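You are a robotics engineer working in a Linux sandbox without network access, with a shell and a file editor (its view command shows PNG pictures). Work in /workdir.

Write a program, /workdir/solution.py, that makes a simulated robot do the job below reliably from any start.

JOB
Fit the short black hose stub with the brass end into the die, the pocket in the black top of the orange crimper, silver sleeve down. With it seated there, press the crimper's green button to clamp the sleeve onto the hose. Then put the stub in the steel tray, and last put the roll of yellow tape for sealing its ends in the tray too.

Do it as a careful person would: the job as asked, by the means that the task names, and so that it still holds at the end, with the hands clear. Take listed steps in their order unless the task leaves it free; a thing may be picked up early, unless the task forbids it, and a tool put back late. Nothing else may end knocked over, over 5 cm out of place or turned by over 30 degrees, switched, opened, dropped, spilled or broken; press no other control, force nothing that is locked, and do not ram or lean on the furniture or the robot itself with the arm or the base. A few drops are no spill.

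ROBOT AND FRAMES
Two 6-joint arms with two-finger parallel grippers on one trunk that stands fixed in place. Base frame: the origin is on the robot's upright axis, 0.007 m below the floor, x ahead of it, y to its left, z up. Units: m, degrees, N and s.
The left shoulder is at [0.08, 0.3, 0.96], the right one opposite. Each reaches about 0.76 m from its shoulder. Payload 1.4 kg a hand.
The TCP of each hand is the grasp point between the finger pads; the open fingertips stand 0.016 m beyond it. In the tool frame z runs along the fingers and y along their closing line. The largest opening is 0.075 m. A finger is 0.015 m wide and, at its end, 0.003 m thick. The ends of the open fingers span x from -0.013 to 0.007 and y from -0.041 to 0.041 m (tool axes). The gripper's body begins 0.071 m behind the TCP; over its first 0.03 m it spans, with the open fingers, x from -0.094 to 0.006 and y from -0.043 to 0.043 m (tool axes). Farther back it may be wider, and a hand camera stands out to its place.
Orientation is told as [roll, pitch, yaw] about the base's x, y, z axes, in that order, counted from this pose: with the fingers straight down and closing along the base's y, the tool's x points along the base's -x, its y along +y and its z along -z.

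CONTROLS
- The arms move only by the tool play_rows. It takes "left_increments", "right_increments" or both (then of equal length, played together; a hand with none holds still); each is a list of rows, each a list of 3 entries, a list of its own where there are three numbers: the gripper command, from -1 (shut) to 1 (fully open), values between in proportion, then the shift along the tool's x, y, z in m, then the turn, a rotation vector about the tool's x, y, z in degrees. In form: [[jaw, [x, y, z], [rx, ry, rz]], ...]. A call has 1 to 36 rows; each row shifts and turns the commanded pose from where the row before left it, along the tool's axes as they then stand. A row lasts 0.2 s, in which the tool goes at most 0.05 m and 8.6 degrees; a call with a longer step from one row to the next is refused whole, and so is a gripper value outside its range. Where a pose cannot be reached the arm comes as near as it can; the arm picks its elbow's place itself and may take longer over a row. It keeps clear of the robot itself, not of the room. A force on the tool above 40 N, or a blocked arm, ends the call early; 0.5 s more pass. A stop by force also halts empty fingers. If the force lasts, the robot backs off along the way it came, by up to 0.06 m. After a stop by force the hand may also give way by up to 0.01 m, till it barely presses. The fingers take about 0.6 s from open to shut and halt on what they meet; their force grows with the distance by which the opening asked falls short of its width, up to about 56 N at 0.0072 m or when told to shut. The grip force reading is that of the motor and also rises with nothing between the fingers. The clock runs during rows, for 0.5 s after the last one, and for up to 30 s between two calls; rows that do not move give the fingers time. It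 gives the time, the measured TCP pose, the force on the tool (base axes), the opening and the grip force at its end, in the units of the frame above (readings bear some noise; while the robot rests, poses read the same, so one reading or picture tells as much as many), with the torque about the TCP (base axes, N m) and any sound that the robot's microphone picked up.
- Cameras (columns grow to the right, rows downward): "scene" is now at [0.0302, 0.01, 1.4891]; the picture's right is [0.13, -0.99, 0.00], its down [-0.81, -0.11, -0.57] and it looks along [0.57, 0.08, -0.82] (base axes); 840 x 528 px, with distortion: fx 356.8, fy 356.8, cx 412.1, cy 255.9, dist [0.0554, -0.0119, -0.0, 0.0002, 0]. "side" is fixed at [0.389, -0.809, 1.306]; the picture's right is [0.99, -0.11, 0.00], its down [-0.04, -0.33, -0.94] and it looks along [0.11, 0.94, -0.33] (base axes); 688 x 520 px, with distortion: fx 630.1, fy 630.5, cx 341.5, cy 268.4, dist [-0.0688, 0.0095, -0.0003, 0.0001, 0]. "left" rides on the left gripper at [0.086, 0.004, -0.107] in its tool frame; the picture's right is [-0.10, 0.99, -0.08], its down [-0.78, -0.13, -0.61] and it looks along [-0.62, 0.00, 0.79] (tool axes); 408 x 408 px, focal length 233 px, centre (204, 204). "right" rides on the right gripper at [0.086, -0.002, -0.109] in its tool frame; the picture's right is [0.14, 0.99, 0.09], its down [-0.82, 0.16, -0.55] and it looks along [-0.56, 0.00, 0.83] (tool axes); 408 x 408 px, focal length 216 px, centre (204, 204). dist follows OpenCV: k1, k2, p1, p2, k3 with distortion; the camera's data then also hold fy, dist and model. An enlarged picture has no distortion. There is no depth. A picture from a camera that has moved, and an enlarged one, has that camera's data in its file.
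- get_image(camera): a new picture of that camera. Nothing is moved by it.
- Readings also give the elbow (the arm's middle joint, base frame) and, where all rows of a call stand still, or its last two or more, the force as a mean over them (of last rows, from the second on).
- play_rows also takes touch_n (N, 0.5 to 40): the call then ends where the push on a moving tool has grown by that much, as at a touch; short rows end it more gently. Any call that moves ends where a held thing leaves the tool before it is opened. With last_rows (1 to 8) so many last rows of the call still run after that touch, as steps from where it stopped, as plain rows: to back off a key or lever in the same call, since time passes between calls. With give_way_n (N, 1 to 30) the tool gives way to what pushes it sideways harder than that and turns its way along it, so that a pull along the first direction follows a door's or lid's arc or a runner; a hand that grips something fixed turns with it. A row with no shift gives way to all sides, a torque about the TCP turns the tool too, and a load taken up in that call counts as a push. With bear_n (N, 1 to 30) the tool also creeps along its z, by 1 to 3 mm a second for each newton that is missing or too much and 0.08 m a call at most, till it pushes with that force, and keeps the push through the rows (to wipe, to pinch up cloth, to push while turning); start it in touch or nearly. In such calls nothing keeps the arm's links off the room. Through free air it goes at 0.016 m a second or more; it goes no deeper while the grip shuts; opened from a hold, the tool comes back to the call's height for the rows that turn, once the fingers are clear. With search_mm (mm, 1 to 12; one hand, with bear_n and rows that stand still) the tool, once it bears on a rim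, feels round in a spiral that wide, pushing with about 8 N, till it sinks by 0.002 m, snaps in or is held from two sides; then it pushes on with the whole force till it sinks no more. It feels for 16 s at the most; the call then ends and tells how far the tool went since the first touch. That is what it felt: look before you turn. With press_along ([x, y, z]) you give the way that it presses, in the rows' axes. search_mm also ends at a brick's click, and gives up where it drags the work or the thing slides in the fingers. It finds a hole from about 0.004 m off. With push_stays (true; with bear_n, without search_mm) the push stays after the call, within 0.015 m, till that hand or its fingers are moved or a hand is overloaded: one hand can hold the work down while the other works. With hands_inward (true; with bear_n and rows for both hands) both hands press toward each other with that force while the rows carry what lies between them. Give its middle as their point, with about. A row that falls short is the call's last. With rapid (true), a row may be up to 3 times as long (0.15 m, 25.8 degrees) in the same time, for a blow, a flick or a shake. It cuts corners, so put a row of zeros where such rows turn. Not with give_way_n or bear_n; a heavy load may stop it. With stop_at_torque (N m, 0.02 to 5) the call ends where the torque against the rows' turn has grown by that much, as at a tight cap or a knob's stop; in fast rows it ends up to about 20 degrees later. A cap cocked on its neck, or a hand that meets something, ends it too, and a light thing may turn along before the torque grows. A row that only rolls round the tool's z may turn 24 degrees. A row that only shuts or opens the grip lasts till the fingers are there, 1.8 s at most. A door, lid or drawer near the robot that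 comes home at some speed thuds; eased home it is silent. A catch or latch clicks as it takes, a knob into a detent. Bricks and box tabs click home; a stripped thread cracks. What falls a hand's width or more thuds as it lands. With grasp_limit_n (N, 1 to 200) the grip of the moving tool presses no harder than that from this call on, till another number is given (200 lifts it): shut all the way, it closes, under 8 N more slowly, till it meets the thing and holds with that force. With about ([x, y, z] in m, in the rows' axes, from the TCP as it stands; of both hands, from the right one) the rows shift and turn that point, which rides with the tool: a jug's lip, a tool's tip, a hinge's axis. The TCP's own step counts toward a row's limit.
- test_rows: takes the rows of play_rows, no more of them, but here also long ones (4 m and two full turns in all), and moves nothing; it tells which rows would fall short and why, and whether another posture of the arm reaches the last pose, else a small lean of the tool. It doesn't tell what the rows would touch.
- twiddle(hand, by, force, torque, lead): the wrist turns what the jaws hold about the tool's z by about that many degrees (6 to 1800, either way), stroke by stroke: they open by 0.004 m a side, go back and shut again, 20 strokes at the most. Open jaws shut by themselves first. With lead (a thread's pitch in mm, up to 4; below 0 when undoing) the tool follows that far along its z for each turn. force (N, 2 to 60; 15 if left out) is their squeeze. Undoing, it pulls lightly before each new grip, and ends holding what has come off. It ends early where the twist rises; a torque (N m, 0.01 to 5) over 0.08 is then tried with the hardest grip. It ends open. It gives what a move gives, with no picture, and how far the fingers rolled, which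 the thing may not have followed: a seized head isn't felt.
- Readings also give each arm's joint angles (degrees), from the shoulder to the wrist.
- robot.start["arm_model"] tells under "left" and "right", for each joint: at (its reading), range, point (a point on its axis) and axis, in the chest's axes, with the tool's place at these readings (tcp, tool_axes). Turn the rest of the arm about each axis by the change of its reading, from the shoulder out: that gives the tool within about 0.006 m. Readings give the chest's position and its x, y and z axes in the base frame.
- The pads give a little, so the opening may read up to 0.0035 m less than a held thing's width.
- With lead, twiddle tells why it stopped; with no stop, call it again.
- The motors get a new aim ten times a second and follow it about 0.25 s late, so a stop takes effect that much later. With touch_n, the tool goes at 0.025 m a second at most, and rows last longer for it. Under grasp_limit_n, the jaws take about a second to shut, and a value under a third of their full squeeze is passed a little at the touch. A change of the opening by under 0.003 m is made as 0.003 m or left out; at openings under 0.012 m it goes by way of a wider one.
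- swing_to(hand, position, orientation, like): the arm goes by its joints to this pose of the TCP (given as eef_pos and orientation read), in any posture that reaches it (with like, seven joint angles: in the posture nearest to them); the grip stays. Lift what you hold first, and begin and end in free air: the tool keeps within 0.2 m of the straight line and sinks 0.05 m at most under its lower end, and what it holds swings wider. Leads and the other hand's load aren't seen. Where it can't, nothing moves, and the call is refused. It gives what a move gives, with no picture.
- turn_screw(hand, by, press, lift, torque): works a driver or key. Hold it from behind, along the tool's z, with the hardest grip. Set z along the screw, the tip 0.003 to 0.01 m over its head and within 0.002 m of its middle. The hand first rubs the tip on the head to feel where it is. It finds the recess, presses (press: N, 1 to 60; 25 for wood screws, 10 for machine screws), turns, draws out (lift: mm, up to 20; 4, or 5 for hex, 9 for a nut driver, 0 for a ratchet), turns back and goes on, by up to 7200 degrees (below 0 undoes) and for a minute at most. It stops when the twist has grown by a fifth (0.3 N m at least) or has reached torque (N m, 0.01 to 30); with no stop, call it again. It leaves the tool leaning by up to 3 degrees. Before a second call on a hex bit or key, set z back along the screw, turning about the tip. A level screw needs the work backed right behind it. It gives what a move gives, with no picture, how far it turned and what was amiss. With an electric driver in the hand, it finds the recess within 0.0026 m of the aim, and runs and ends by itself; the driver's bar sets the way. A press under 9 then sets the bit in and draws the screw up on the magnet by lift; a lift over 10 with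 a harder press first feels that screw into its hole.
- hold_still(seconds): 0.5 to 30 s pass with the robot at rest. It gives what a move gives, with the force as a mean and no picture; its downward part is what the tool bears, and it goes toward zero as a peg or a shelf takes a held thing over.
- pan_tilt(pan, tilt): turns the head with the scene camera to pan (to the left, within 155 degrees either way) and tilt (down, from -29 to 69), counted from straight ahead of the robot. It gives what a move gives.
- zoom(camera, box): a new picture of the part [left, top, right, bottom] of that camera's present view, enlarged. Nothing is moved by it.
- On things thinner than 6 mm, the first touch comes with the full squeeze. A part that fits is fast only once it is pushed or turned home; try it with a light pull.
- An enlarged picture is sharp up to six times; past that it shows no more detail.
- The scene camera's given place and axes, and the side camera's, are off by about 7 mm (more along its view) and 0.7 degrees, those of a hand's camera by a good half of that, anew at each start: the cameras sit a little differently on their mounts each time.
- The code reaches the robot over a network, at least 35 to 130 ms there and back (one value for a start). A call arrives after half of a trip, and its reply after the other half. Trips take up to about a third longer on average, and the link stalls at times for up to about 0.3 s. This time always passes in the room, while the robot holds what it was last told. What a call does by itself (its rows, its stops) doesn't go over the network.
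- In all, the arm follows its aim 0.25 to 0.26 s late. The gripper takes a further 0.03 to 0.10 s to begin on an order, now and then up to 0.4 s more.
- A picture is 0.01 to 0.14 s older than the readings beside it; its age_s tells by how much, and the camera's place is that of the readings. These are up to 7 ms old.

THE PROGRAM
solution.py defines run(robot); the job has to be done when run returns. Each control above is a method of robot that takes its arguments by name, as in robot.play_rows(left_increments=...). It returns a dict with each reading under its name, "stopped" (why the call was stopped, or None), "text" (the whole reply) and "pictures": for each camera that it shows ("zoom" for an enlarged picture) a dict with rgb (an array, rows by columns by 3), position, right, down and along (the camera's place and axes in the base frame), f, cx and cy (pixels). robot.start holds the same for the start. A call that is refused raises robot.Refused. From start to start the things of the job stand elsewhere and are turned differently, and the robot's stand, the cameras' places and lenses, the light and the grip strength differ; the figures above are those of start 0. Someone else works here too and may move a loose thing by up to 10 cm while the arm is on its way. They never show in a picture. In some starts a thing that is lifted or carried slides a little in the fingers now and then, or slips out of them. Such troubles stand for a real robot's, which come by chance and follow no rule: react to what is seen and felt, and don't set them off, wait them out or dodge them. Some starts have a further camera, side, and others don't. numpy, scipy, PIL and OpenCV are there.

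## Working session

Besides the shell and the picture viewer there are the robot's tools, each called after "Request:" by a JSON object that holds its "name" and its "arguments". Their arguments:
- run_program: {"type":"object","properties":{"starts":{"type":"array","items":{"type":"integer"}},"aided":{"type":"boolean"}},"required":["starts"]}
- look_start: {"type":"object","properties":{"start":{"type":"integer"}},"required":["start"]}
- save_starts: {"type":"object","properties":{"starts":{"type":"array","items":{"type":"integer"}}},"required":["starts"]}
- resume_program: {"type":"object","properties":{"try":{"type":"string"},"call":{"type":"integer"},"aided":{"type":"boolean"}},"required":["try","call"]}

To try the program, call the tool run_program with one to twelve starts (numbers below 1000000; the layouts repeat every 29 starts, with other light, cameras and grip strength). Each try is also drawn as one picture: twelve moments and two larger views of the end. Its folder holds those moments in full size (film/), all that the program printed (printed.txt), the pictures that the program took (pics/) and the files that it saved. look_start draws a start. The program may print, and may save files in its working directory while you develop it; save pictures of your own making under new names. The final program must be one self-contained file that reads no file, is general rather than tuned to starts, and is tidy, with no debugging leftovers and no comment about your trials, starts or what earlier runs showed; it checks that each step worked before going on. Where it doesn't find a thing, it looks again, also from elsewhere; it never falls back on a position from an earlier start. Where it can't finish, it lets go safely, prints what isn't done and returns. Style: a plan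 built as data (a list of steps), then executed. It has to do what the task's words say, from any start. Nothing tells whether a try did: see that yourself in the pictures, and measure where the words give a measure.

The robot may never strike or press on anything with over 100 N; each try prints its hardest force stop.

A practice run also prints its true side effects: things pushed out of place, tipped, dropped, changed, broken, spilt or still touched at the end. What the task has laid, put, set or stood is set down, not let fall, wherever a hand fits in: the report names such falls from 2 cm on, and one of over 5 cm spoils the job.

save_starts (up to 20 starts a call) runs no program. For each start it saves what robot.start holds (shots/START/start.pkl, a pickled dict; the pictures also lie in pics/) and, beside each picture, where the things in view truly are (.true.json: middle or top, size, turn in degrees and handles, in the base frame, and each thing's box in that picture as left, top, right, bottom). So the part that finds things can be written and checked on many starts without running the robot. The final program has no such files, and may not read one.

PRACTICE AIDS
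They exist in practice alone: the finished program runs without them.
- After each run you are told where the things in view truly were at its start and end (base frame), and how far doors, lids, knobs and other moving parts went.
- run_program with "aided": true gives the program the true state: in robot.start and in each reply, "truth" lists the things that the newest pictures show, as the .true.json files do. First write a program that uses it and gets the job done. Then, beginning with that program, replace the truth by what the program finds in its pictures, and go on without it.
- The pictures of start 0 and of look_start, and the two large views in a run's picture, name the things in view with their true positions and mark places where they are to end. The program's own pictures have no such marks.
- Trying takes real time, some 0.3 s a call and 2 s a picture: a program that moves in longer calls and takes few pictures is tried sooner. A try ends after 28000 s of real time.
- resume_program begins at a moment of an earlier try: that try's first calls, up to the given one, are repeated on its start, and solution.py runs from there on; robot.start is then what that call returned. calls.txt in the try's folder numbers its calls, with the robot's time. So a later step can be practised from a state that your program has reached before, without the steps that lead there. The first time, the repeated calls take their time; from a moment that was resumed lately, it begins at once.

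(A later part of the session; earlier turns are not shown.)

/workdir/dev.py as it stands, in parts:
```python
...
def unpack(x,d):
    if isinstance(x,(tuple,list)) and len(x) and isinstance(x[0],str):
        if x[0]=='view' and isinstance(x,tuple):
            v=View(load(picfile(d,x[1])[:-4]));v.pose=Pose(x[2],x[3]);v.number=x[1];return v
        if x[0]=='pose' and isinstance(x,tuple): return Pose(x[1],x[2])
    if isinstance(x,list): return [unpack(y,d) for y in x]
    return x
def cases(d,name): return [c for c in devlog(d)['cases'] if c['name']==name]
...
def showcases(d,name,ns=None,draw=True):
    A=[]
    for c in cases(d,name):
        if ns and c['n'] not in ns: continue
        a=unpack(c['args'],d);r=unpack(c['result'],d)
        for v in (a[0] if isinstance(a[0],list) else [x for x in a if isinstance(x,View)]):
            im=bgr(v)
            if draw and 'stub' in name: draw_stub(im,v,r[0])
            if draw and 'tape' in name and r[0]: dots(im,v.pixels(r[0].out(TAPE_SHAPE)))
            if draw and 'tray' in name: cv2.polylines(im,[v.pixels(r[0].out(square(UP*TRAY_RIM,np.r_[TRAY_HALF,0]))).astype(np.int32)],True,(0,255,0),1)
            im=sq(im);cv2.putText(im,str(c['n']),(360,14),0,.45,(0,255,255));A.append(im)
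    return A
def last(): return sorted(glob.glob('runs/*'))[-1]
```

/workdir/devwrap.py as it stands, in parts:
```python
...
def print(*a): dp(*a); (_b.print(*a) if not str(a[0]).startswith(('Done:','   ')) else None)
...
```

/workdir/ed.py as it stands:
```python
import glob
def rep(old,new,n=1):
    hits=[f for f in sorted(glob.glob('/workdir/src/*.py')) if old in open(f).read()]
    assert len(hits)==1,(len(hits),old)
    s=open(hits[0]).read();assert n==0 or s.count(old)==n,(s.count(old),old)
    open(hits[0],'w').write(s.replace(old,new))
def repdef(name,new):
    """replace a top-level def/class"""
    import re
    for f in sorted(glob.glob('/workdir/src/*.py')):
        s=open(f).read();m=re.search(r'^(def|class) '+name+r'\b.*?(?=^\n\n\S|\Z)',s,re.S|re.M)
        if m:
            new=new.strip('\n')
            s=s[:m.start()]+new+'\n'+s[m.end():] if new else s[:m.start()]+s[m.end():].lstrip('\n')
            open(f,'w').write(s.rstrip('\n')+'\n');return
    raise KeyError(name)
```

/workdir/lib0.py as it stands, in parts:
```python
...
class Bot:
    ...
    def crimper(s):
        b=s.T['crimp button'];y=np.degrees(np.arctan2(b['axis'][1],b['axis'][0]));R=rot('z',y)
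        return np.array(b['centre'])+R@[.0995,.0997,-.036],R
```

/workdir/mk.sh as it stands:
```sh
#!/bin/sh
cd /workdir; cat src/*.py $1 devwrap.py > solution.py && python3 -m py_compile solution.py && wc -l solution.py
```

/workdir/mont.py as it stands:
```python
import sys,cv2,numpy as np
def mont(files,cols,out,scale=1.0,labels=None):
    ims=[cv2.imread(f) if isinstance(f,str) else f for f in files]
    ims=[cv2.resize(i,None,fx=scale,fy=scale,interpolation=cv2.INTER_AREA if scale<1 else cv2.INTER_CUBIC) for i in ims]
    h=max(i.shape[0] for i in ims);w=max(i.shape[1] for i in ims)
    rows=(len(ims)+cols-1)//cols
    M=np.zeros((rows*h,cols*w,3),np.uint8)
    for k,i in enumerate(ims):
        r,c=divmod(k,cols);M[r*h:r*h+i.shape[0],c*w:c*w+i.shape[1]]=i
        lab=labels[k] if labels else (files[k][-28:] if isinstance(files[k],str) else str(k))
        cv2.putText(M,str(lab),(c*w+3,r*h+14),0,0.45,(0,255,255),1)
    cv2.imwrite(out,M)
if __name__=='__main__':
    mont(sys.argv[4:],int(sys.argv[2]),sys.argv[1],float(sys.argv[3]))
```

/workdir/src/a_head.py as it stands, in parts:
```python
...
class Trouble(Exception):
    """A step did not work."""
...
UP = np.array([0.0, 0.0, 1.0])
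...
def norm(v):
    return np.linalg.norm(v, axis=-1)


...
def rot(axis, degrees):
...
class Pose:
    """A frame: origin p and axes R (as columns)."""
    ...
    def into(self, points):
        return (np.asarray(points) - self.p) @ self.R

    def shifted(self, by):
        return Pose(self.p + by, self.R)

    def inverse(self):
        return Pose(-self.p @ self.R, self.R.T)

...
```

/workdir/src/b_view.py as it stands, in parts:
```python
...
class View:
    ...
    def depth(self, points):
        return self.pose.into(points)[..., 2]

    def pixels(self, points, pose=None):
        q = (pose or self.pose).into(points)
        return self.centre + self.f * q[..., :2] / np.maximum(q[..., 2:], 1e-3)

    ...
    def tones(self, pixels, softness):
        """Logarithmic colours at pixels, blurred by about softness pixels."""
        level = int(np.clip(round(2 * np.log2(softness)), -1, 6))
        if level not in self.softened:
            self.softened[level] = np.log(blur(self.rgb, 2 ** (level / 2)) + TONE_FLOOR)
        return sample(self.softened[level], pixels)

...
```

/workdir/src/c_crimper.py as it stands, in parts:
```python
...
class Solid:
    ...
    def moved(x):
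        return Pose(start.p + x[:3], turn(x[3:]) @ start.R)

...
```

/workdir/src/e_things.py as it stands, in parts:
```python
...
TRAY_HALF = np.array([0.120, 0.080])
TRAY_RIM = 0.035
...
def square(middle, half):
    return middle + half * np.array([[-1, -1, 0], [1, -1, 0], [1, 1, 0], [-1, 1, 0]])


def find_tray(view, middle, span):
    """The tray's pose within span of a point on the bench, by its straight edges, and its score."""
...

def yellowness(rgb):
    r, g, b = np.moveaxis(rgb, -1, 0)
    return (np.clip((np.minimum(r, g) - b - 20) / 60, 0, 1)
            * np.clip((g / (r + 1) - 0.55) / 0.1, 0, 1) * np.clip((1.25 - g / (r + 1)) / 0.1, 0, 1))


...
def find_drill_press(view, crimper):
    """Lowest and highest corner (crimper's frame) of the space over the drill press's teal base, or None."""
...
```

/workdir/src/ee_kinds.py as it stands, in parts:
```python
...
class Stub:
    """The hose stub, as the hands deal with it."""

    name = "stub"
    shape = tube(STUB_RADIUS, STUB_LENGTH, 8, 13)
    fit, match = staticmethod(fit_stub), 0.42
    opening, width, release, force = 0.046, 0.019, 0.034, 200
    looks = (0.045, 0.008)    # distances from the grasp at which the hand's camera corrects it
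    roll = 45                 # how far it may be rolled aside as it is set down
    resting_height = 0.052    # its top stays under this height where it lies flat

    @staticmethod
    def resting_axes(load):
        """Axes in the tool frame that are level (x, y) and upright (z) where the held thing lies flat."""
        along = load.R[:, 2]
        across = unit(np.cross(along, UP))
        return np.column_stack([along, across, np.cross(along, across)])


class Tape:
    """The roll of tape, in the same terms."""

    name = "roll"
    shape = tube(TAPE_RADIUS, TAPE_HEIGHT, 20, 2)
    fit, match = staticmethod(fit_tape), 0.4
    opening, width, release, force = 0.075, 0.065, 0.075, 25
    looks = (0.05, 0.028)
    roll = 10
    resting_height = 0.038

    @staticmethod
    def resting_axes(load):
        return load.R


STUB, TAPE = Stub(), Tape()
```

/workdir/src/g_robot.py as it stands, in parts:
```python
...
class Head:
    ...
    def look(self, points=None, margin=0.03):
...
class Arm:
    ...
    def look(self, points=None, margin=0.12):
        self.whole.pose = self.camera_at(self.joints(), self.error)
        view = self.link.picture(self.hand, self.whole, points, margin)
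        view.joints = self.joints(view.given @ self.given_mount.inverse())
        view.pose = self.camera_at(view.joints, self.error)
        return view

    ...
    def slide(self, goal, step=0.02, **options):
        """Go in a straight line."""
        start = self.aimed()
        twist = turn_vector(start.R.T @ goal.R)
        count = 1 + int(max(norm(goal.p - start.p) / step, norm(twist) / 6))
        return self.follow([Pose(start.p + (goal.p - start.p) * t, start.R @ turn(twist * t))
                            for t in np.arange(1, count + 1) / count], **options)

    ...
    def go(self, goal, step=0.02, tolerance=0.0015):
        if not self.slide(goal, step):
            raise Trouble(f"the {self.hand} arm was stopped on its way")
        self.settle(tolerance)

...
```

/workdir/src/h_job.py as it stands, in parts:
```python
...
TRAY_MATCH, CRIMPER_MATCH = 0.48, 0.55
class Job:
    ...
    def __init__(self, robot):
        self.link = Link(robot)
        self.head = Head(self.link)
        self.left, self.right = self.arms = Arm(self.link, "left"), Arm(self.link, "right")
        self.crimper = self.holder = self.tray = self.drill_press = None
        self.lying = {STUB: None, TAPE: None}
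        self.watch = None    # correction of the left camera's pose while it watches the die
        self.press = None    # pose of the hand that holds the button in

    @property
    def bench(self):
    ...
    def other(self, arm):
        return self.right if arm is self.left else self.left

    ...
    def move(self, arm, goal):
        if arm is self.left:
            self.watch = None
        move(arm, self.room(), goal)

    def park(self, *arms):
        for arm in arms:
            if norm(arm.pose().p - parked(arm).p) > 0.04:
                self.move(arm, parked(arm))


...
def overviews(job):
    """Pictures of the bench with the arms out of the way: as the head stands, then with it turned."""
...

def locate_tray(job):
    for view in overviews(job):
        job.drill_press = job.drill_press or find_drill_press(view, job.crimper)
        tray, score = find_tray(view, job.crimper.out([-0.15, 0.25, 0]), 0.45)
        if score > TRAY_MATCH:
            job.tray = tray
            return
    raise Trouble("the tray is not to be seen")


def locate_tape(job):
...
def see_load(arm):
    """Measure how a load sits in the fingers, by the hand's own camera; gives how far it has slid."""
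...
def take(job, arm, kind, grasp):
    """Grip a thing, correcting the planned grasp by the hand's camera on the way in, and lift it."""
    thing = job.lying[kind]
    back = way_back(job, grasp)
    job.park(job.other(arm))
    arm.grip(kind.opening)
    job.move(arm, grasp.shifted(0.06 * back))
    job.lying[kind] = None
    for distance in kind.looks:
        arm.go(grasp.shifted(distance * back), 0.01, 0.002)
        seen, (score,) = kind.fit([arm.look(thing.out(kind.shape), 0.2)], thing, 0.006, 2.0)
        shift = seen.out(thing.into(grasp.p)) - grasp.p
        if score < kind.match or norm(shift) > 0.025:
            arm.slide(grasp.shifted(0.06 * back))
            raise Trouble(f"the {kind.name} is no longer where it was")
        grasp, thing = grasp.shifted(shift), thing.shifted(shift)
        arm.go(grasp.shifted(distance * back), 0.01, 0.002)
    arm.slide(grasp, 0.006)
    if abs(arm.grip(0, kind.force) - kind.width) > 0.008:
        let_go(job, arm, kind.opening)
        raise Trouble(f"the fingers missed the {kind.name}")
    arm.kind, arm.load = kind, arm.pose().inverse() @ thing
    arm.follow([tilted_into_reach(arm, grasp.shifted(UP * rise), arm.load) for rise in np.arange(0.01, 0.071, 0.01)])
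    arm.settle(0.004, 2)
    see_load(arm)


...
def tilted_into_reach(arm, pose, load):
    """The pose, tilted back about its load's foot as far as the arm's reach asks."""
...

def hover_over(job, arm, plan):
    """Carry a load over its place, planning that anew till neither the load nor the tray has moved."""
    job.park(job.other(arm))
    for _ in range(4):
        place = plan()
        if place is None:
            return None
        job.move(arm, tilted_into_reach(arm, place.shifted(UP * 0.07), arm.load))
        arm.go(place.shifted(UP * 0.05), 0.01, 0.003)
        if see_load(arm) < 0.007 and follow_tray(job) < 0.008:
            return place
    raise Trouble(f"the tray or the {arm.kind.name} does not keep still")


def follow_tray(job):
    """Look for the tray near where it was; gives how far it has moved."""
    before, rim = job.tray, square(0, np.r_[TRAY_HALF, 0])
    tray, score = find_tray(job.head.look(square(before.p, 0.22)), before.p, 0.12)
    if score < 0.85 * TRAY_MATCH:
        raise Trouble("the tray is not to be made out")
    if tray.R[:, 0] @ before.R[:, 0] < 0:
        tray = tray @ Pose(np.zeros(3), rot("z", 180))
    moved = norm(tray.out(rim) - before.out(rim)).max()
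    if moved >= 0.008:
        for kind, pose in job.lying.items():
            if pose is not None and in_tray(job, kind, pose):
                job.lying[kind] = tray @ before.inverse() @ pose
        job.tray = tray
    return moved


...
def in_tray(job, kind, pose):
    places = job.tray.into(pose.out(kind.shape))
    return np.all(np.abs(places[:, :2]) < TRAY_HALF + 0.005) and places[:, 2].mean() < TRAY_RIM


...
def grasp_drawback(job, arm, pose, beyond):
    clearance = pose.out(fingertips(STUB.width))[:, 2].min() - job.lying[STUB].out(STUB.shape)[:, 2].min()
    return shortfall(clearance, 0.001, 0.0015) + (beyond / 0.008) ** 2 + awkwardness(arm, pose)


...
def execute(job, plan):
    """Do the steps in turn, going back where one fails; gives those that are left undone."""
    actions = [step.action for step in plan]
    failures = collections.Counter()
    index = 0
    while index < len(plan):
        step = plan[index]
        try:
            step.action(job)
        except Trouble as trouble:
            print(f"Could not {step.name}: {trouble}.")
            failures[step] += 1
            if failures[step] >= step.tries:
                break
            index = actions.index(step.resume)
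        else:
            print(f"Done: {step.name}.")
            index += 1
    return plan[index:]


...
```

```bash
cd /workdir && sed -i 's/TAPE_SHAPE/TAPE.shape/' dev.py && cat runs/017_start2/dev.txt | cut -c1-200
```

```text
   [3] fit_mount 0.1s 0.41 [ 8.1 -1.7 -6.6]
   [5] fit_mount 0.1s 0.53 [ 3.2 -4.4  1. ]
   [9] fit_mount 0.1s 0.66 [-0.2 -2.7 -1.4]
Done: check the hands' cameras.
   [14] align_to_crimper 0.0s 0.92
Done: find the crimper.
   [16] align_to_crimper 0.0s 0.85
   [18] align_to_crimper 0.0s 0.95
   [21] align_to_crimper 0.0s 0.88
   [23] align_to_crimper 0.0s 0.95
Done: calibrate the arms.
   [25] find_drill_press 0.0s (array([-195.7,  591.1,    0. ]), array([198.1, 823.4, 150. ]))
   [25] find_tray 0.7s score 0.6399999856948853 at [570.7  59.  868.6] err [ -4.  -0. -17.] yaw 30/-151.0
   [26] find_tape 0.0s score 0.6000000238418579 at [535.  242.3 868.6] err [ 0.1  2.3 -9. ] yaw 0/54.0
   [27] fit_tape 0.1s score [0.8] at [534.4 241.3 868.2] err [-0.6  1.4 -9.4] yaw -0/54.0
   [28] stub_likenesses 1.1s 4
   [29] fit_stub 0.1s score [0.67] foot [-247.7   60.3   12.5] lean 0.4 (true 0) err [-8.4  3.   6.5]
   [31] find_stub 0.2s score [0.67, 0.65] foot [-243.3   58.6    6.3] lean 1.5 (true 0) err [-2.4  0.9  0.3]
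Done: find the tray, the tape and the stub.
   [32] choose_pose 2.1s right pitch 81 q [ 14.   13.1 125.8 -44.6  -1.    4.7] reach 120 leeway [0.6 3.6 3.7] cost 0.5
   [36] fit_stub 0.1s score [0.71] foot [-241.5   56.7    6.8] lean 1.1 (true 0) err [-1.  -0.7  0.8]
   [42] fit_stub 0.1s score [0.72] foot [-240.6   57.     6.8] lean 0.7 (true 0) err [-0.8 -0.5  0.8]
   [46] grip 0.017 lag [-0.9  0.2 -0.1]
   [49] fit_stub 0.1s score [0.72] foot [-242.2   58.1   76.3] lean 1.7 (true 1) err [-1.9 -0.2  3.3]
   [49] fit_stub 0.1s score [0.72] foot [-242.7   58.2   76.5] lean 2.1 (true 1) err [-2.  -0.2  3.4]
   [49] slid 1.4 mid [28.2  0.2  6.1] axis [-99.1   0.2 -13.7] open 0.017
Done: pick up the stub.
   [51] align_to_crimper 0.0s 0.95
   [52] fit_stub 0.1s score [0.71] foot [-242.1   57.9   76.3] lean 1.9 (true 1) err [-1.5 -0.2  3.3]
   [52] fit_stub 0.1s score [0.71] foot [-242.2   57.9   76.3] lean 2.0 (true 1) err [-1.6 -0.2  3.2]
   [52] slid 0.6 mid [28.4  0.3  6.3] axis [-99.1   0.5 -13.2] open 0.017
   [54] fit_stub 0.1s score [0.69] foot [ -4.9   0.5 144.4] lean 8.1 (true 8) err [ 9.5 -2.8 11.6]
   [54] fit_stub 0.1s score [0.69] foot [ -0.7   0.4 145.7] lean 9.7 (true 8) err [11.6 -2.6 12.6]
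   [54] slid 1.7 mid [28.1  0.5  5.9] axis [-99.3   0.8 -11.5] open 0.017
   [57] fit_stub 0.3s score [0.45, 0.6] foot [-12.8   3.7 112.7] lean 8.1 (true 5) err [-2.2  2.2 -1. ]
   [64] fit_stub 0.3s score [0.45, 0.61] foot [ -2.8  -1.1 121.4] lean 10.1 (true 9) err [-1.4  1.6 -0.8]
   [71] fit_stub 0.3s score [0.47, 0.59] foot [ -4.   -3.2 121.3] lean 9.8 (true 8) err [-2.4  1.6 -0.8]
   [78] fit_stub 0.2s score [0.47, 0.61] foot [-0.1 -0.7 95. ] lean 8.9 (true 7) err [-2.7  2.7  0. ]
   [81] fit_stub 0.2s score [0.44, 0.57] foot [-3.   1.9 78.6] lean 6.4 (true 6) err [-1.3  1.5 -0.9]
   [84] fit_stub 0.2s score [0.41, 0.55] foot [-0.3  2.2 60.3] lean 5.9 (true 5) err [-2.1  1.7 -0.1]
   [84] let_go lag [-0.4  0.8  5.3] F [-5.0, -0.9, -0.6] true height 134.9999999999999 tilt 5
     moved [5. 2. 0.]
Done: seat the stub in the die.
   [87] choose_pose 0.3s right pitch 72 q [ -1.1  44.8  91.6 -32.4  11.9 -71.2] reach 116 leeway [0.9 0.9 1. ] cost 0.2
   [88] grip 0.0 lag [ 0.   1.2 -6.4]
Done: bring the hand to the button.
   [93] fit_stub 0.2s score [0.66, 0.69] foot [-0.8  2.6 58.9] lean 0.7 (true 0) err [-0.2 -0.8 -1.1]
Done: see that the stub is seated.
   ~~ call 95 heard: click
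   [97] jaw_travel 0.0s 14.0 true 0.0142 tip [ 3.4 -0.5  1.4] F [-17.0, -0.7, 4.7]
   [99] jaw_travel 0.0s 14.0 true 0.0142 tip [ 3.4 -0.5  1.3] F [-16.4, -0.2, 4.8]
Done: press the green button.
   [102] fit_stub 0.2s score [0.65, 0.68] foot [ 0.2  5.9 59.1] lean 0.2 (true 0) err [ 0.8 -0.2 -0.9]
Done: see that the stub stayed seated.
   [102] choose_pose 1.4s None cost inf
   [102] choose_pose 0.8s right pitch 90 q [  7.   64.4  42.  -21.3   1.5   3.6] reach 16 leeway [0.4 1.1 2.1] cost 0.9
   [107] fit_stub 0.1s score [0.58] foot [ 3.3  6.8 65.4] lean 1.1 (true 0) err [4.5 0.  5.4]
   [110] fit_stub 0.1s score [0.58] foot [12.7  5.2 75.1] lean 0.9 (true 0) err [12.6 -0.4 15.1]
   [114] grip 0.0166 lag [ 0.6 -0.   1.1]
   [118] fit_stub 0.1s score [0.7] foot [ 22.6   4.5 143.2] lean 10.3 (true 7) err [13.6  0.3 17. ]
   [118] fit_stub 0.1s score [0.7] foot [ 27.4   4.5 145.8] lean 12.0 (true 7) err [16.2  0.7 19.2]
   [118] slid 11.3 mid [7.5 0.7 8.6] axis [-99.8   1.3  -5.6] open 0.0166
Done: take the clamped stub.
   [118] choose_pose 1.8s right pitch 45 q [  31.6   48.6   67.    21.3   27.7 -112.1] reach 9 leeway [0.8 0.8 1. ] cost 2.0
   [125] fit_stub 0.1s score [0.61] foot [-118.9  273.9   55.5] lean 82.0 (true 83) err [5.2 0.1 5.9]
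   [125] fit_stub 0.1s score [0.61] foot [-118.7  274.6   54.6] lean 81.6 (true 83) err [5.2 0.4 5.6]
   [125] slid 13.7 mid [ 9.4  1.  13.7] axis [-98.6   1.4 -16.7] open 0.0163
   [125] choose_pose 2.0s right pitch 15 q [  40.9   51.9   50.    59.2   -0.4 -112.6] reach 7 leeway [0.8 0.8 1. ] cost 1.3
   [130] fit_stub 0.1s score [0.73] foot [-189.9  237.6   60.7] lean 87.3 (true 89) err [14.1 -1.   9.2]
   [130] fit_stub 0.1s score [0.73] foot [-189.8  237.9   59.1] lean 86.7 (true 89) err [14.2 -0.8  8.4]
   [130] slid 5.9 mid [ 9.   1.3 16.1] axis [-97.7   1.  -21.1] open 0.0163
   [131] find_tray 0.2s score 0.4300000071525574 at [567.8  64.3 868.6] err [ -6.8   5.3 -17. ] yaw 28/-151.0
   [131] choose_pose 1.9s right pitch 17 q [  42.4   50.2   53.4   56.    -2.6 -112.3] reach 8 leeway [0.9 0.9 0.9] cost 0.7
   [135] fit_stub 0.1s score [0.72] foot [-194.   244.1   64. ] lean 88.9 (true 92) err [10.1 -1.6  7.4]
   [135] fit_stub 0.1s score [0.72] foot [-193.9  244.2   63.8] lean 88.8 (true 92) err [10.1 -1.6  7.3]
   [135] slid 1.4 mid [ 8.8  1.3 16.4] axis [-97.4   0.9 -22.5] open 0.0163
   [136] find_tray 0.2s score 0.36000001430511475 at [533.8 138.5 868.6] err [-40.9  79.4 -17. ] yaw 126/-151.0
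Could not lay the stub in the tray: the tray is not to be made out.
Done: take the clamped stub.
   [136] choose_pose 1.9s right pitch 18 q [  42.6   49.7   54.9   54.1   -3.4 -112. ] reach 9 leeway [0.9 0.9 0.9] cost 0.7
   [139] fit_stub 0.1s score [0.73] foot [-192.8  245.    58.3] lean 87.6 (true 93) err [7.4 0.  5.5]
   [139] fit_stub 0.1s score [0.73] foot [-192.8  245.1   57.8] lean 87.3 (true 93) err [7.4 0.1 5.3]
   [139] slid 5.2 mid [ 8.2  1.2 18.7] axis [-96.6  -0.5 -26. ] open 0.0163
   [140] find_tray 0.2s score 0.36000001430511475 at [570.6  63.6 868.6] err [ -4.1   4.5 -17. ] yaw 30/-151.0
Could not lay the stub in the tray: the tray is not to be made out.
Done: take the clamped stub.
   [140] choose_pose 1.8s right pitch 18 q [  43.5   51.3   51.8   56.8   -6.5 -111.8] reach 10 leeway [0.9 0.9 1. ] cost 0.8
   [143] fit_stub 0.1s score [0.74] foot [-193.2  243.4   62.6] lean 89.8 (true 94) err [10.2 -1.4  5.9]
   [143] fit_stub 0.1s score [0.74] foot [-193.2  243.4   62.6] lean 89.8 (true 94) err [10.1 -1.4  5.8]
   [143] slid 0.9 mid [ 7.5  1.  18.9] axis [-96.6  -0.4 -25.9] open 0.0163
   [144] find_tray 0.2s score 0.3799999952316284 at [609.6  31.5 868.6] err [ 34.9 -27.6 -17. ] yaw 122/-151.0
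Could not lay the stub in the tray: the tray is not to be made out.
Done: take the clamped stub.
   [144] choose_pose 1.8s right pitch 18 q [  43.1   49.6   54.8   54.3   -5.4 -112.1] reach 9 leeway [0.9 0.9 1. ] cost 0.8
   [147] fit_stub 0.1s score [0.73] foot [-192.1  244.9   64.9] lean 90.2 (true 94) err [ 8.9 -1.4  5.7]
   [147] fit_stub 0.1s score [0.73] foot [-193.1  247.6   51.4] lean 85.3 (true 94) err [ 7.5  0.3 -1.5]
   [147] slid 1.6 mid [ 7.7  0.9 18.3] axis [-96.9   0.  -24.8] open 0.0163
   [148] find_tray 0.1s score 0.36000001430511475 at [614.9  23.  868.6] err [ 40.2 -36.1 -17. ] yaw 122/-151.0
Could not lay the stub in the tray: the tray is not to be made out.
Done: take the clamped stub.
   [148] choose_pose 1.7s right pitch 19 q [  42.3   47.5   58.2   51.5   -2.8 -112. ] reach 9 leeway [0.9 0.9 1. ] cost 0.8
   [151] fit_stub 0.1s score [0.74] foot [-193.7  241.9   63.1] lean 87.8 (true 93) err [ 5.8 -1.2  3.9]
   [151] fit_stub 0.1s score [0.74] foot [-193.6  242.4   61.4] lean 87.1 (true 93) err [ 5.8 -1.   3.2]
   [151] slid 1.8 mid [ 7.6  1.6 19.1] axis [-96.7  -0.3 -25.6] open 0.0163
   [152] find_tray 0.1s score 0.4300000071525574 at [569.7  60.8 868.6] err [ -5.    1.7 -17. ] yaw 28/-151.0
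   [153] fit_stub 0.1s score [0.36] foot [-192.3  248.1   62.9] lean 87.9 (true 93) err [6.3 4.6 3.7]
   [159] fit_stub 0.1s score [0.69] foot [-193.5  243.    18.9] lean 88.0 (true 93) err [ 3.9 -1.1  2.6]
   [159] fit_stub 0.1s score [0.69] foot [-193.5  243.3   18.4] lean 87.8 (true 93) err [ 3.9 -0.9  2.4]
   [159] slid 0.8 mid [ 8.1  1.4 18.7] axis [-96.6  -0.3 -25.7] open 0.0163
   [159] let_go lag [-0.9 -0.6  9.6] F [4.7, 5.7, 4.5] true height 19.000000000000018 tilt 93
     moved [-4. -8. -4.]
Done: lay the stub in the tray.
   [164] find_tray 0.7s score 0.6299999952316284 at [570.7  59.  868.6] err [ -4.  -0. -17.] yaw 30/-151.0
   [165] stub_likenesses 1.2s 3
   [165] fit_stub 0.1s score [0.62] foot [-200.6  237.9   15.1] lean 90.2 (true 91) err [ 1.4  1.3 -0.1]
Done: see that the stub is in the tray.
   [166] find_tray 0.7s score 0.6200000047683716 at [570.7  59.  868.6] err [ -4.  -0. -17.] yaw 30/-151.0
   [167] find_tape 0.0s score 0.6000000238418579 at [535.  242.3 868.6] err [ 0.1  2.4 -9. ] yaw 0/54.0
   [168] fit_tape 0.1s score [0.8] at [534.  241.2 868.6] err [-0.9  1.3 -9. ] yaw -0/54.0
   [168] choose_pose 3.4s left pitch 27 q [-6.5 31.5 84.5 36.7  0.  -4.2] reach 95 leeway [2.1 2.3 3.7] cost 0.1
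   [168] choose_pose 3.8s None cost inf
   [172] fit_tape 0.1s score [0.1] at [526.1 235.8 862.2] err [ 17.   44.  -15.4] yaw -0/55.0
Could not pick up the tape: the roll is no longer where it was.
   [175] find_tray 0.9s score 0.6200000047683716 at [570.7  59.  868.6] err [ -4.  -0. -17.] yaw 30/-151.0
   [176] find_tape 0.1s score 0.6100000143051147 at [509.7 194.7 868.7] err [ 0.6  2.9 -9. ] yaw 0/55.0
   [177] fit_tape 0.1s score [0.8] at [509.  193.8 868.4] err [-0.2  2.  -9.2] yaw -0/55.0
   [177] choose_pose 3.7s left pitch 27 q [-12.9  27.5  90.7  34.1   0.2  -3.8] reach 112 leeway [1.9 2.1 2.3] cost 0.1
   [177] choose_pose 3.4s right pitch 46 q [48.6 63.5 36.  30.4 -3.2 10.2] reach 10 leeway [0.2 0.7 1. ] cost 3.7
   [181] fit_tape 0.1s score [0.9] at [511.3 189.8 868.4] err [ 2.2 -2.  -9.2] yaw -0/55.0
   [184] fit_tape 0.1s score [0.8] at [512.  189.  868.3] err [ 2.8 -2.8 -9.3] yaw -0/55.0
   [189] grip 0.0607 lag [-1.5  1.5  1.1]
   [192] fit_tape 0.1s score [0.7] at [512.  189.  936.9] err [ 1.8 -2.8 -7.8] yaw 0/56.0
   [192] fit_tape 0.0s score [0.7] at [511.8 189.1 937. ] err [ 1.7 -2.7 -7.6] yaw 0/56.0
   [192] slid 1.6 mid [ 0.5  0.1 10.9] axis [-47.8   0.2 -87.8] open 0.0607
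Done: pick up the tape.
   [192] choose_pose 1.5s left pitch 29 q [-21.   50.9  51.4  48.9  -5.3   9.1] reach 27 leeway [1.  1.  1.3] cost 0.0
   [197] fit_tape 0.1s score [0.6] at [576.3  88.3 921.7] err [-0.2 -3.8 -7.9] yaw -22/34.0
   [197] fit_tape 0.0s score [0.6] at [576.5  88.3 921.7] err [-0.1 -3.8 -7.9] yaw -22/34.0
   [197] slid 0.6 mid [ 0.8  0.  11. ] axis [-48.1  -0.8 -87.7] open 0.0607
   [198] find_tray 0.2s score 0.5899999737739563 at [568.9  58.  868.6] err [ -5.8  -1.  -17. ] yaw 30/-151.0
   [199] fit_tape 0.1s score [0.4] at [578.3  93.9 918.5] err [  1.7   1.8 -11.1] yaw -22/34.0
   [204] fit_tape 0.1s score [0.4] at [583.8  85.8 874.6] err [ 5.2 -6.3 -9. ] yaw -22/33.0
   [204] fit_tape 0.0s score [0.4] at [585.6  84.7 873.9] err [ 7.1 -7.4 -9.7] yaw -22/33.0
   [204] slid 6.3 mid [-3.4 -0.5 15.3] axis [-46.6  -0.5 -88.5] open 0.0607
   [204] let_go lag [ 2.9 -0.1  8.3] F [6.9, -2.1, 2.4] true height 15.000000000000014 tilt 3
     moved [-1.  1. -2.]
Done: lay the tape in the tray.
   [209] find_tray 0.7s score 0.6100000143051147 at [570.7  59.  868.6] err [ -4.  -0. -17.] yaw 30/-151.0
   [210] find_tape 0.0s score 0.5400000214576721 at [581.9  95.1 868.7] err [  4.4   2.  -12.9] yaw 0/33.0
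   [211] fit_tape 0.1s score [0.6] at [580.7  94.5 868.7] err [  3.2   1.4 -13. ] yaw -0/33.0
Done: see that the tape is in the tray.
Done: clear the hands.
calls 211 time 280.5
```

```bash
cd /workdir && python3 -c "
exec(open('dev.py').read())
d=last()
A=showcases(d,'find_tray')
mont(A,4,'v/a.png',1)
"
```

```text
(no output)
```

View /workdir/v/a.png

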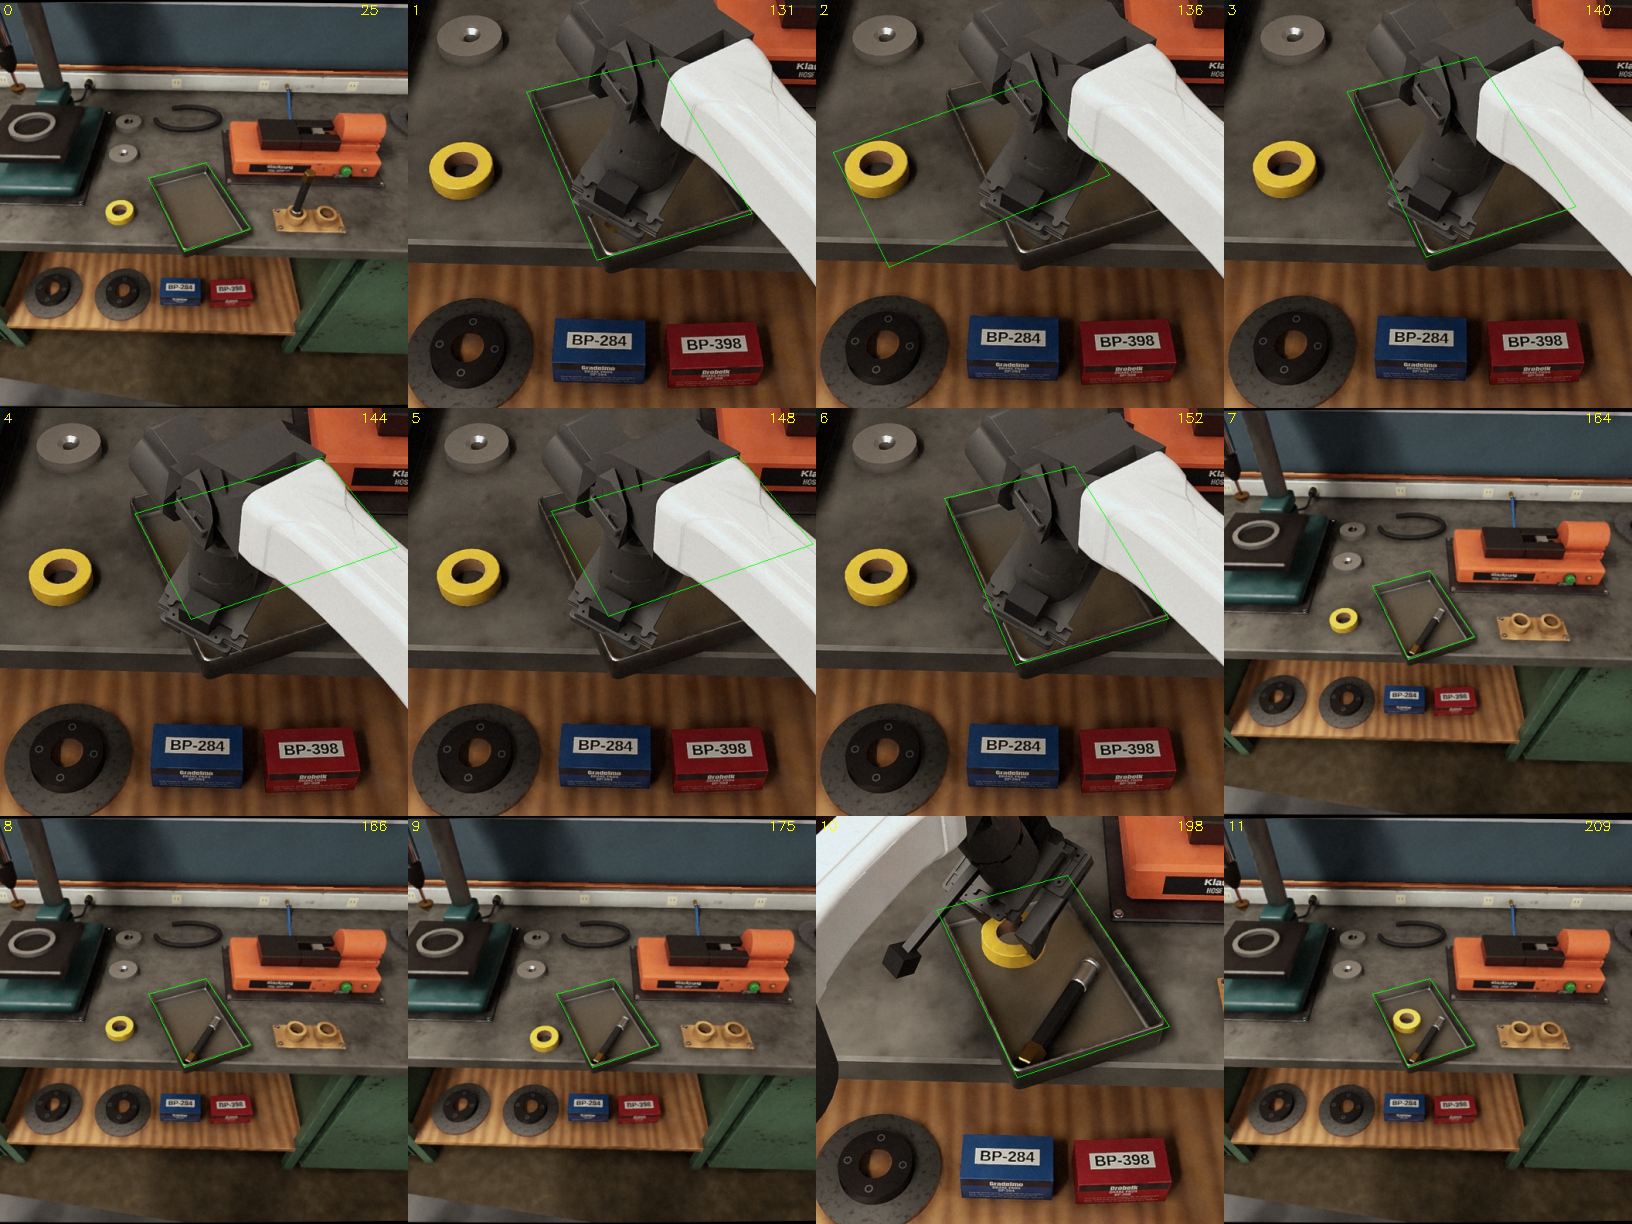

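```bash
cd /workdir && python3 -c "
exec(open('dev.py').read())
d=last()
A=showcases(d,'fit_stub',[107,110,118,125,130,151])
A=A[:2]+A[2::2]
mont(A,3,'v/a.png',1)
"
```

```text
(no output)
```

View /workdir/v/a.png

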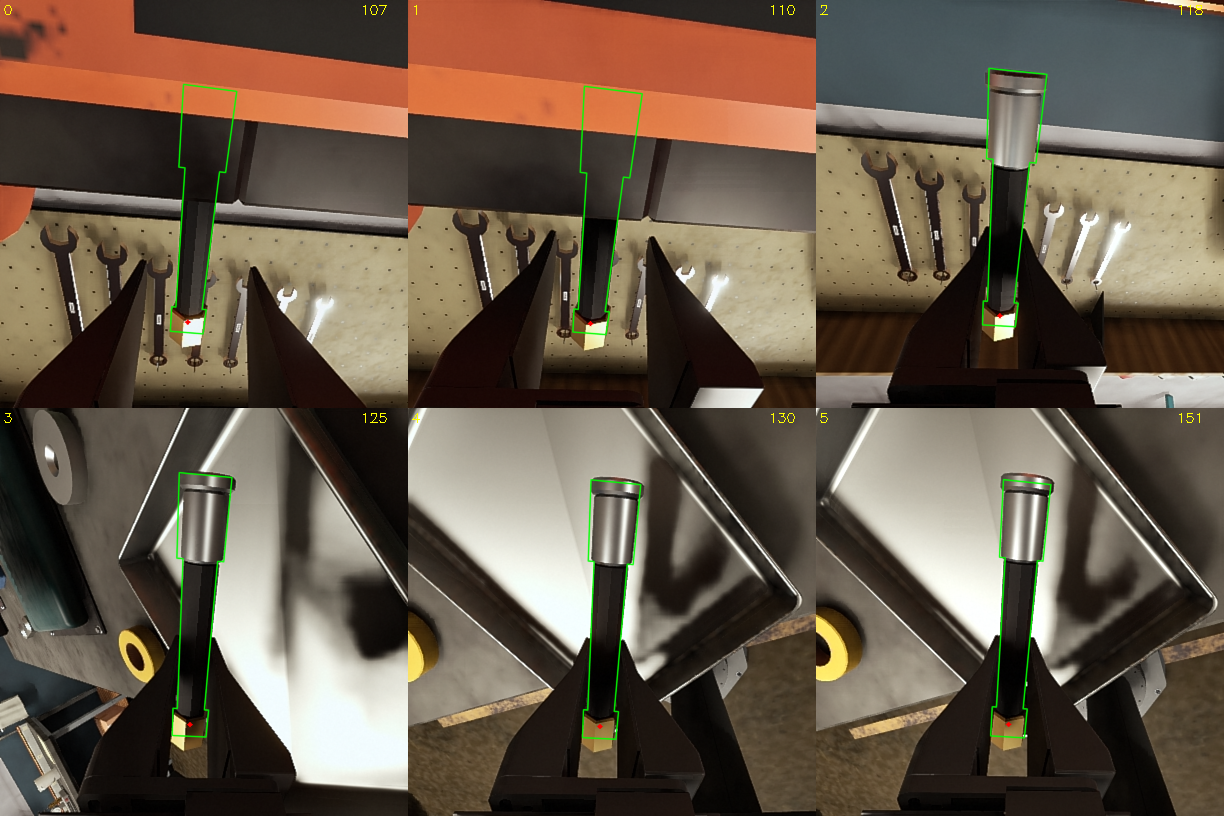

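```bash
cd /workdir && cat > t1.py <<'E'
exec(open('dev.py').read())
def rim_shades(view, tray):
    along, across = np.meshgrid(np.linspace(-0.9, 0.9, 16), np.linspace(-0.014, 0.014, 15), indexing="ij")
    (x, y), z = TRAY_HALF, np.full_like(along, TRAY_RIM)
    sides = [[np.stack([sign * x + across, along * y, z], -1) for sign in (-1, 1)],
             [np.stack([along * x, sign * y + across, z], -1) for sign in (-1, 1)]]
    shades = view.tones(view.pixels(tray.out(sides)), 0.002*view.f/view.depth(tray.p)*(1.2 if view.f>400 else 1)).mean(-1)
    return shades - shades.mean(-1, keepdims=True)
d=last()
C=cases(d,'find_tray')
v0=unpack(C[0]['args'],d)[0];t0=unpack(C[0]['result'],d)[0]
b=rim_shades(v0,t0)
rng=np.random.default_rng(0)
for c in C[1:]:
    v=unpack(c['args'],d)[0]
    out=[]
    for th in(.3,.4,.5):
        f=lambda t:(norm(rim_shades(v,t)-b)<th*norm(b)).mean((1,2)).min()
        w=[f(t0.shifted(rot('z',a)@[r,0,0])) for r in(.012,.02,.03,.04,.06,.08,.1) for a in range(0,360,5)]
        out+=[f(t0),max(w)]
    print(c['n'],np.round(out,2))
E
python3 t1.py
```

```text
131 [0.09 0.03 0.16 0.06 0.22 0.09]
136 [0.06 0.03 0.12 0.06 0.19 0.09]
140 [0.06 0.03 0.12 0.06 0.16 0.16]
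144 [0.03 0.03 0.09 0.06 0.16 0.09]
148 [0.06 0.03 0.09 0.06 0.12 0.09]
152 [0.09 0.03 0.16 0.06 0.25 0.16]
164 [0.84 0.06 0.84 0.09 0.91 0.09]
166 [0.84 0.06 0.84 0.09 0.88 0.09]
175 [0.84 0.06 0.84 0.09 0.91 0.12]
198 [0.   0.03 0.09 0.06 0.16 0.06]
209 [0.62 0.06 0.69 0.09 0.75 0.12]
```

```bash
cd /workdir && cat > p1.py <<'E'
from ed import *
rep('''def yellowness(rgb):''','''def rim_shades(view, tray):
    """Shades across the tray's rim, at places along its short sides and along its long ones."""
    along, across = np.meshgrid(np.linspace(-0.9, 0.9, 16), np.linspace(-0.014, 0.014, 15), indexing="ij")
    (x, y), z = TRAY_HALF, np.full_like(along, TRAY_RIM)
    sides = [[np.stack([sign * x + across, along * y, z], -1) for sign in (-1, 1)],
             [np.stack([along * x, sign * y + across, z], -1) for sign in (-1, 1)]]
    shades = view.tones(view.pixels(tray.out(sides)), 0.8).mean(-1)
    return shades - shades.mean(-1, keepdims=True)


def tray_has_stayed(before, after, tray):
    """Whether parts of a short and of a long side look the same in two pictures."""
    old, new = rim_shades(before, tray), rim_shades(after, tray)
    return (norm(new - old) < 0.35 * norm(old)).mean((1, 2)).min() > 0.12


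def yellowness(rgb):''')
rep('''        self.lying = {STUB: None, TAPE: None}
        self.watch = None    # correction of the left camera's pose while it watches the die
        self.press = None    # pose of the hand that holds the button in
''','''        self.lying = {STUB: None, TAPE: None}
        self.tray_view = None    # the picture in which the tray was last found
        self.watch = None        # correction of the left camera's pose while it watches the die
        self.press = None        # pose of the hand that holds the button in
''')
repdef('locate_tray','''
def locate_tray(job):
    for view in overviews(job):
        job.drill_press = job.drill_press or find_drill_press(view, job.crimper)
        tray, score = find_tray(view, job.crimper.out([-0.15, 0.25, 0]), 0.45)
        if score > TRAY_MATCH:
            job.tray, job.tray_view = tray, view
            return
    raise Trouble("the tray is not to be seen")
''')
repdef('hover_over','''
def hover_over(job, arm, plan):
    """Carry a load over its place, planning that anew till neither the load nor the tray has moved."""
    job.park(job.other(arm))
    only_hidden = False
    for _ in range(5):
        place = plan()
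        if place is None:
            return None
        job.move(arm, tilted_into_reach(arm, place.shifted(UP * 0.07), arm.load))
        arm.go(place.shifted(UP * 0.05), 0.01, 0.003)
        if see_load(arm) < 0.007:
            if only_hidden or tray_has_stayed(job.tray_view, job.head.look(), job.tray):
                return place
            job.park(arm)
            only_hidden = follow_tray(job) < 0.008
    raise Trouble(f"the tray or the {arm.kind.name} does not keep still")
''')
repdef('follow_tray','''
def follow_tray(job):
    """Find the tray anew, with what lies in it; gives how far it has moved."""
    contents = [kind for kind, pose in job.lying.items() if pose is not None and in_tray(job, kind, pose)]
    before, corners = job.tray, square(0, np.r_[TRAY_HALF, 0])
    locate_tray(job)
    if job.tray.R[:, 0] @ before.R[:, 0] < 0:
        job.tray = job.tray @ Pose(np.zeros(3), rot("z", 180))
    for kind in contents:
        job.lying[kind] = job.tray @ before.inverse() @ job.lying[kind]
    return norm(job.tray.out(corners) - before.out(corners)).max()
''')
rep('''    for distance in kind.looks:
        arm.go(grasp.shifted(distance * back), 0.01, 0.002)
        seen, (score,) = kind.fit([arm.look(thing.out(kind.shape), 0.2)], thing, 0.006, 2.0)
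        shift = seen.out(thing.into(grasp.p)) - grasp.p
        if score < kind.match or norm(shift) > 0.025:
            arm.slide(grasp.shifted(0.06 * back))
            raise Trouble(f"the {kind.name} is no longer where it was")
        grasp, thing = grasp.shifted(shift), thing.shifted(shift)
        arm.go(grasp.shifted(distance * back), 0.01, 0.002)
''','''    for distance in (0.045, kind.near, kind.near, kind.near):
        arm.go(grasp.shifted(distance * back), 0.01, 0.002)
        seen, (score,) = kind.fit([arm.look(thing.out(kind.shape), 0.2)], thing, 0.006, 2.0)
        shift = seen.out(thing.into(grasp.p)) - grasp.p
        if score < kind.match or norm(shift) > 0.025:
            arm.slide(grasp.shifted(0.06 * back))
            raise Trouble(f"the {kind.name} is no longer where it was")
        grasp, thing = grasp.shifted(shift), thing.shifted(shift)
        arm.go(grasp.shifted(distance * back), 0.01, 0.002)
        if distance == kind.near and norm(shift) < 0.004:
            break
''')
rep('''    looks = (0.045, 0.008)    # distances from the grasp at which the hand's camera corrects it
''','''    near = 0.006              # distance from the grasp at which the hand's camera last corrects it
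''')
rep("    looks = (0.05, 0.028)\n","    near = 0.028\n")
rep("0.075, 0.065, 0.075, 25","0.075, 0.063, 0.075, 25")
rep("(beyond / 0.008) ** 2 + awkwardness","(beyond / 0.006) ** 2 + awkwardness")
rep('''        except Trouble as trouble:
            print(f"Could not''','''        except (Trouble, ValueError, cv2.error) as trouble:
            print(f"Could not''')
E
python3 p1.py && ./mk.sh
```

```text
1954 solution.py
```

Request:
{"name": "run_program", "arguments": {"starts": [2,1], "aided": true}}

```text
start 2: the program ran to its end; ended at 245 s after 187 calls; force stops 0; side effects: none; picture: runs/018_start2/film.png
truly, at the start (base frame, m): hydraulic hose stub middle [0.58, -0.174, 0.959], turned -86.0 degrees; crimp button middle [0.736, -0.315, 0.914], slid to -0.0 (shut 0.0, open 0.004); parts tray middle [0.579, 0.058, 0.895], turned -151.0 degrees; electrical tape roll middle [0.54, 0.239, 0.887], turned 54.0 degrees; wheel spacer middle [0.751, 0.287, 0.886], turned 134.0 degrees; crimper jaw middle [0.828, -0.239, 0.957], slid to 0.0 (shut 0.0, open 0.018); drill chuck middle [0.686, 0.485, 1.169], turned to 0.0 degrees (shut 0.0, open 360.0)
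truly, at the end (base frame, m): hydraulic hose stub middle [0.534, 0.038, 0.893], turned 70.0 degrees; crimp button middle [0.736, -0.315, 0.914], slid to -0.0 (shut 0.0, open 0.004); parts tray middle [0.579, 0.058, 0.895], turned -151.0 degrees; electrical tape roll middle [0.582, 0.093, 0.891], turned 21.0 degrees; drill press switch middle [0.624, 0.478, 1.348], turned to -0.0 degrees (shut 0.0, open 90.0); drill chuck middle [0.686, 0.485, 1.169], turned to 0.0 degrees (shut 0.0, open 360.0)
truly, parts that move: crimp button slides from 0 (shut) to 4 (open) mm: -0 at the start, -0 to 4 on the way, -0 at the end; crimper jaw slides from 0 (shut) to 18 (open) mm: 0 at the start, 0 to 14.2 on the way, 0.7 at the end; drill chuck turns from 0 (shut) to 360 (open) degrees: 0 at the start, 0 to 0 on the way, 0 at the end; drill press switch turns from 0 (shut) to 90 (open) degrees: -0 at the start, -0 to -0 on the way, -0 at the end; drill quill slides from 0 (shut) to 85 (open) mm: -0 at the start, -0 to -0 on the way, -0 at the end; drill feed lever turns from 0 (shut) to 85 (open) degrees: -0 at the start, -0 to -0 on the way, -0 at the end
calls 187 time 244.0

start 1: the program ran to its end; ended at 244 s after 183 calls; force stops 0; side effects: none; picture: runs/018_start1/film.png
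truly, at the start (base frame, m): hydraulic hose stub middle [0.462, -0.014, 0.97], turned -87.0 degrees; crimp button middle [0.616, -0.15, 0.925], slid to -0.0 (shut 0.0, open 0.004); parts tray middle [0.448, 0.183, 0.906], turned -109.0 degrees; electrical tape roll middle [0.484, 0.388, 0.898], turned -62.0 degrees; wheel spacer middle [0.618, 0.459, 0.897], turned 145.0 degrees; rusty brake rotor middle [0.602, -0.51, 0.907], turned 93.0 degrees
truly, at the end (base frame, m): hydraulic hose stub middle [0.462, 0.171, 0.905], turned 23.0 degrees; crimp button middle [0.616, -0.15, 0.925], slid to -0.0 (shut 0.0, open 0.004); parts tray middle [0.447, 0.183, 0.906], turned -109.0 degrees; electrical tape roll middle [0.403, 0.137, 0.902], turned -73.0 degrees; drill chuck middle [0.572, 0.649, 1.181], turned to 0.0 degrees (shut 0.0, open 360.0); drill press switch middle [0.51, 0.643, 1.359], turned to -0.0 degrees (shut 0.0, open 90.0); drill quill middle [0.572, 0.649, 1.304], slid to -0.0 (shut 0.0, open 0.085); rusty brake rotor middle [0.602, -0.51, 0.907], turned 93.0 degrees; wheel spacer middle [0.618, 0.459, 0.897], turned 145.0 degrees
truly, parts that move: crimp button slides from 0 (shut) to 4 (open) mm: -0 at the start, -0 to 4 on the way, -0 at the end; drill chuck turns from 0 (shut) to 360 (open) degrees: 0 at the start, 0 to 0 on the way, 0 at the end; drill press switch turns from 0 (shut) to 90 (open) degrees: -0 at the start, -0 to -0 on the way, -0 at the end; drill quill slides from 0 (shut) to 85 (open) mm: -0 at the start, -0 to -0 on the way, -0 at the end; drill feed lever turns from 0 (shut) to 85 (open) degrees: -0 at the start, -0 to -0 on the way, -0 at the end; crimper jaw slides from 0 (shut) to 18 (open) mm: 0 at the start,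 0 to 13.4 on the way, 0.7 at the end
calls 183 time 243.1
```

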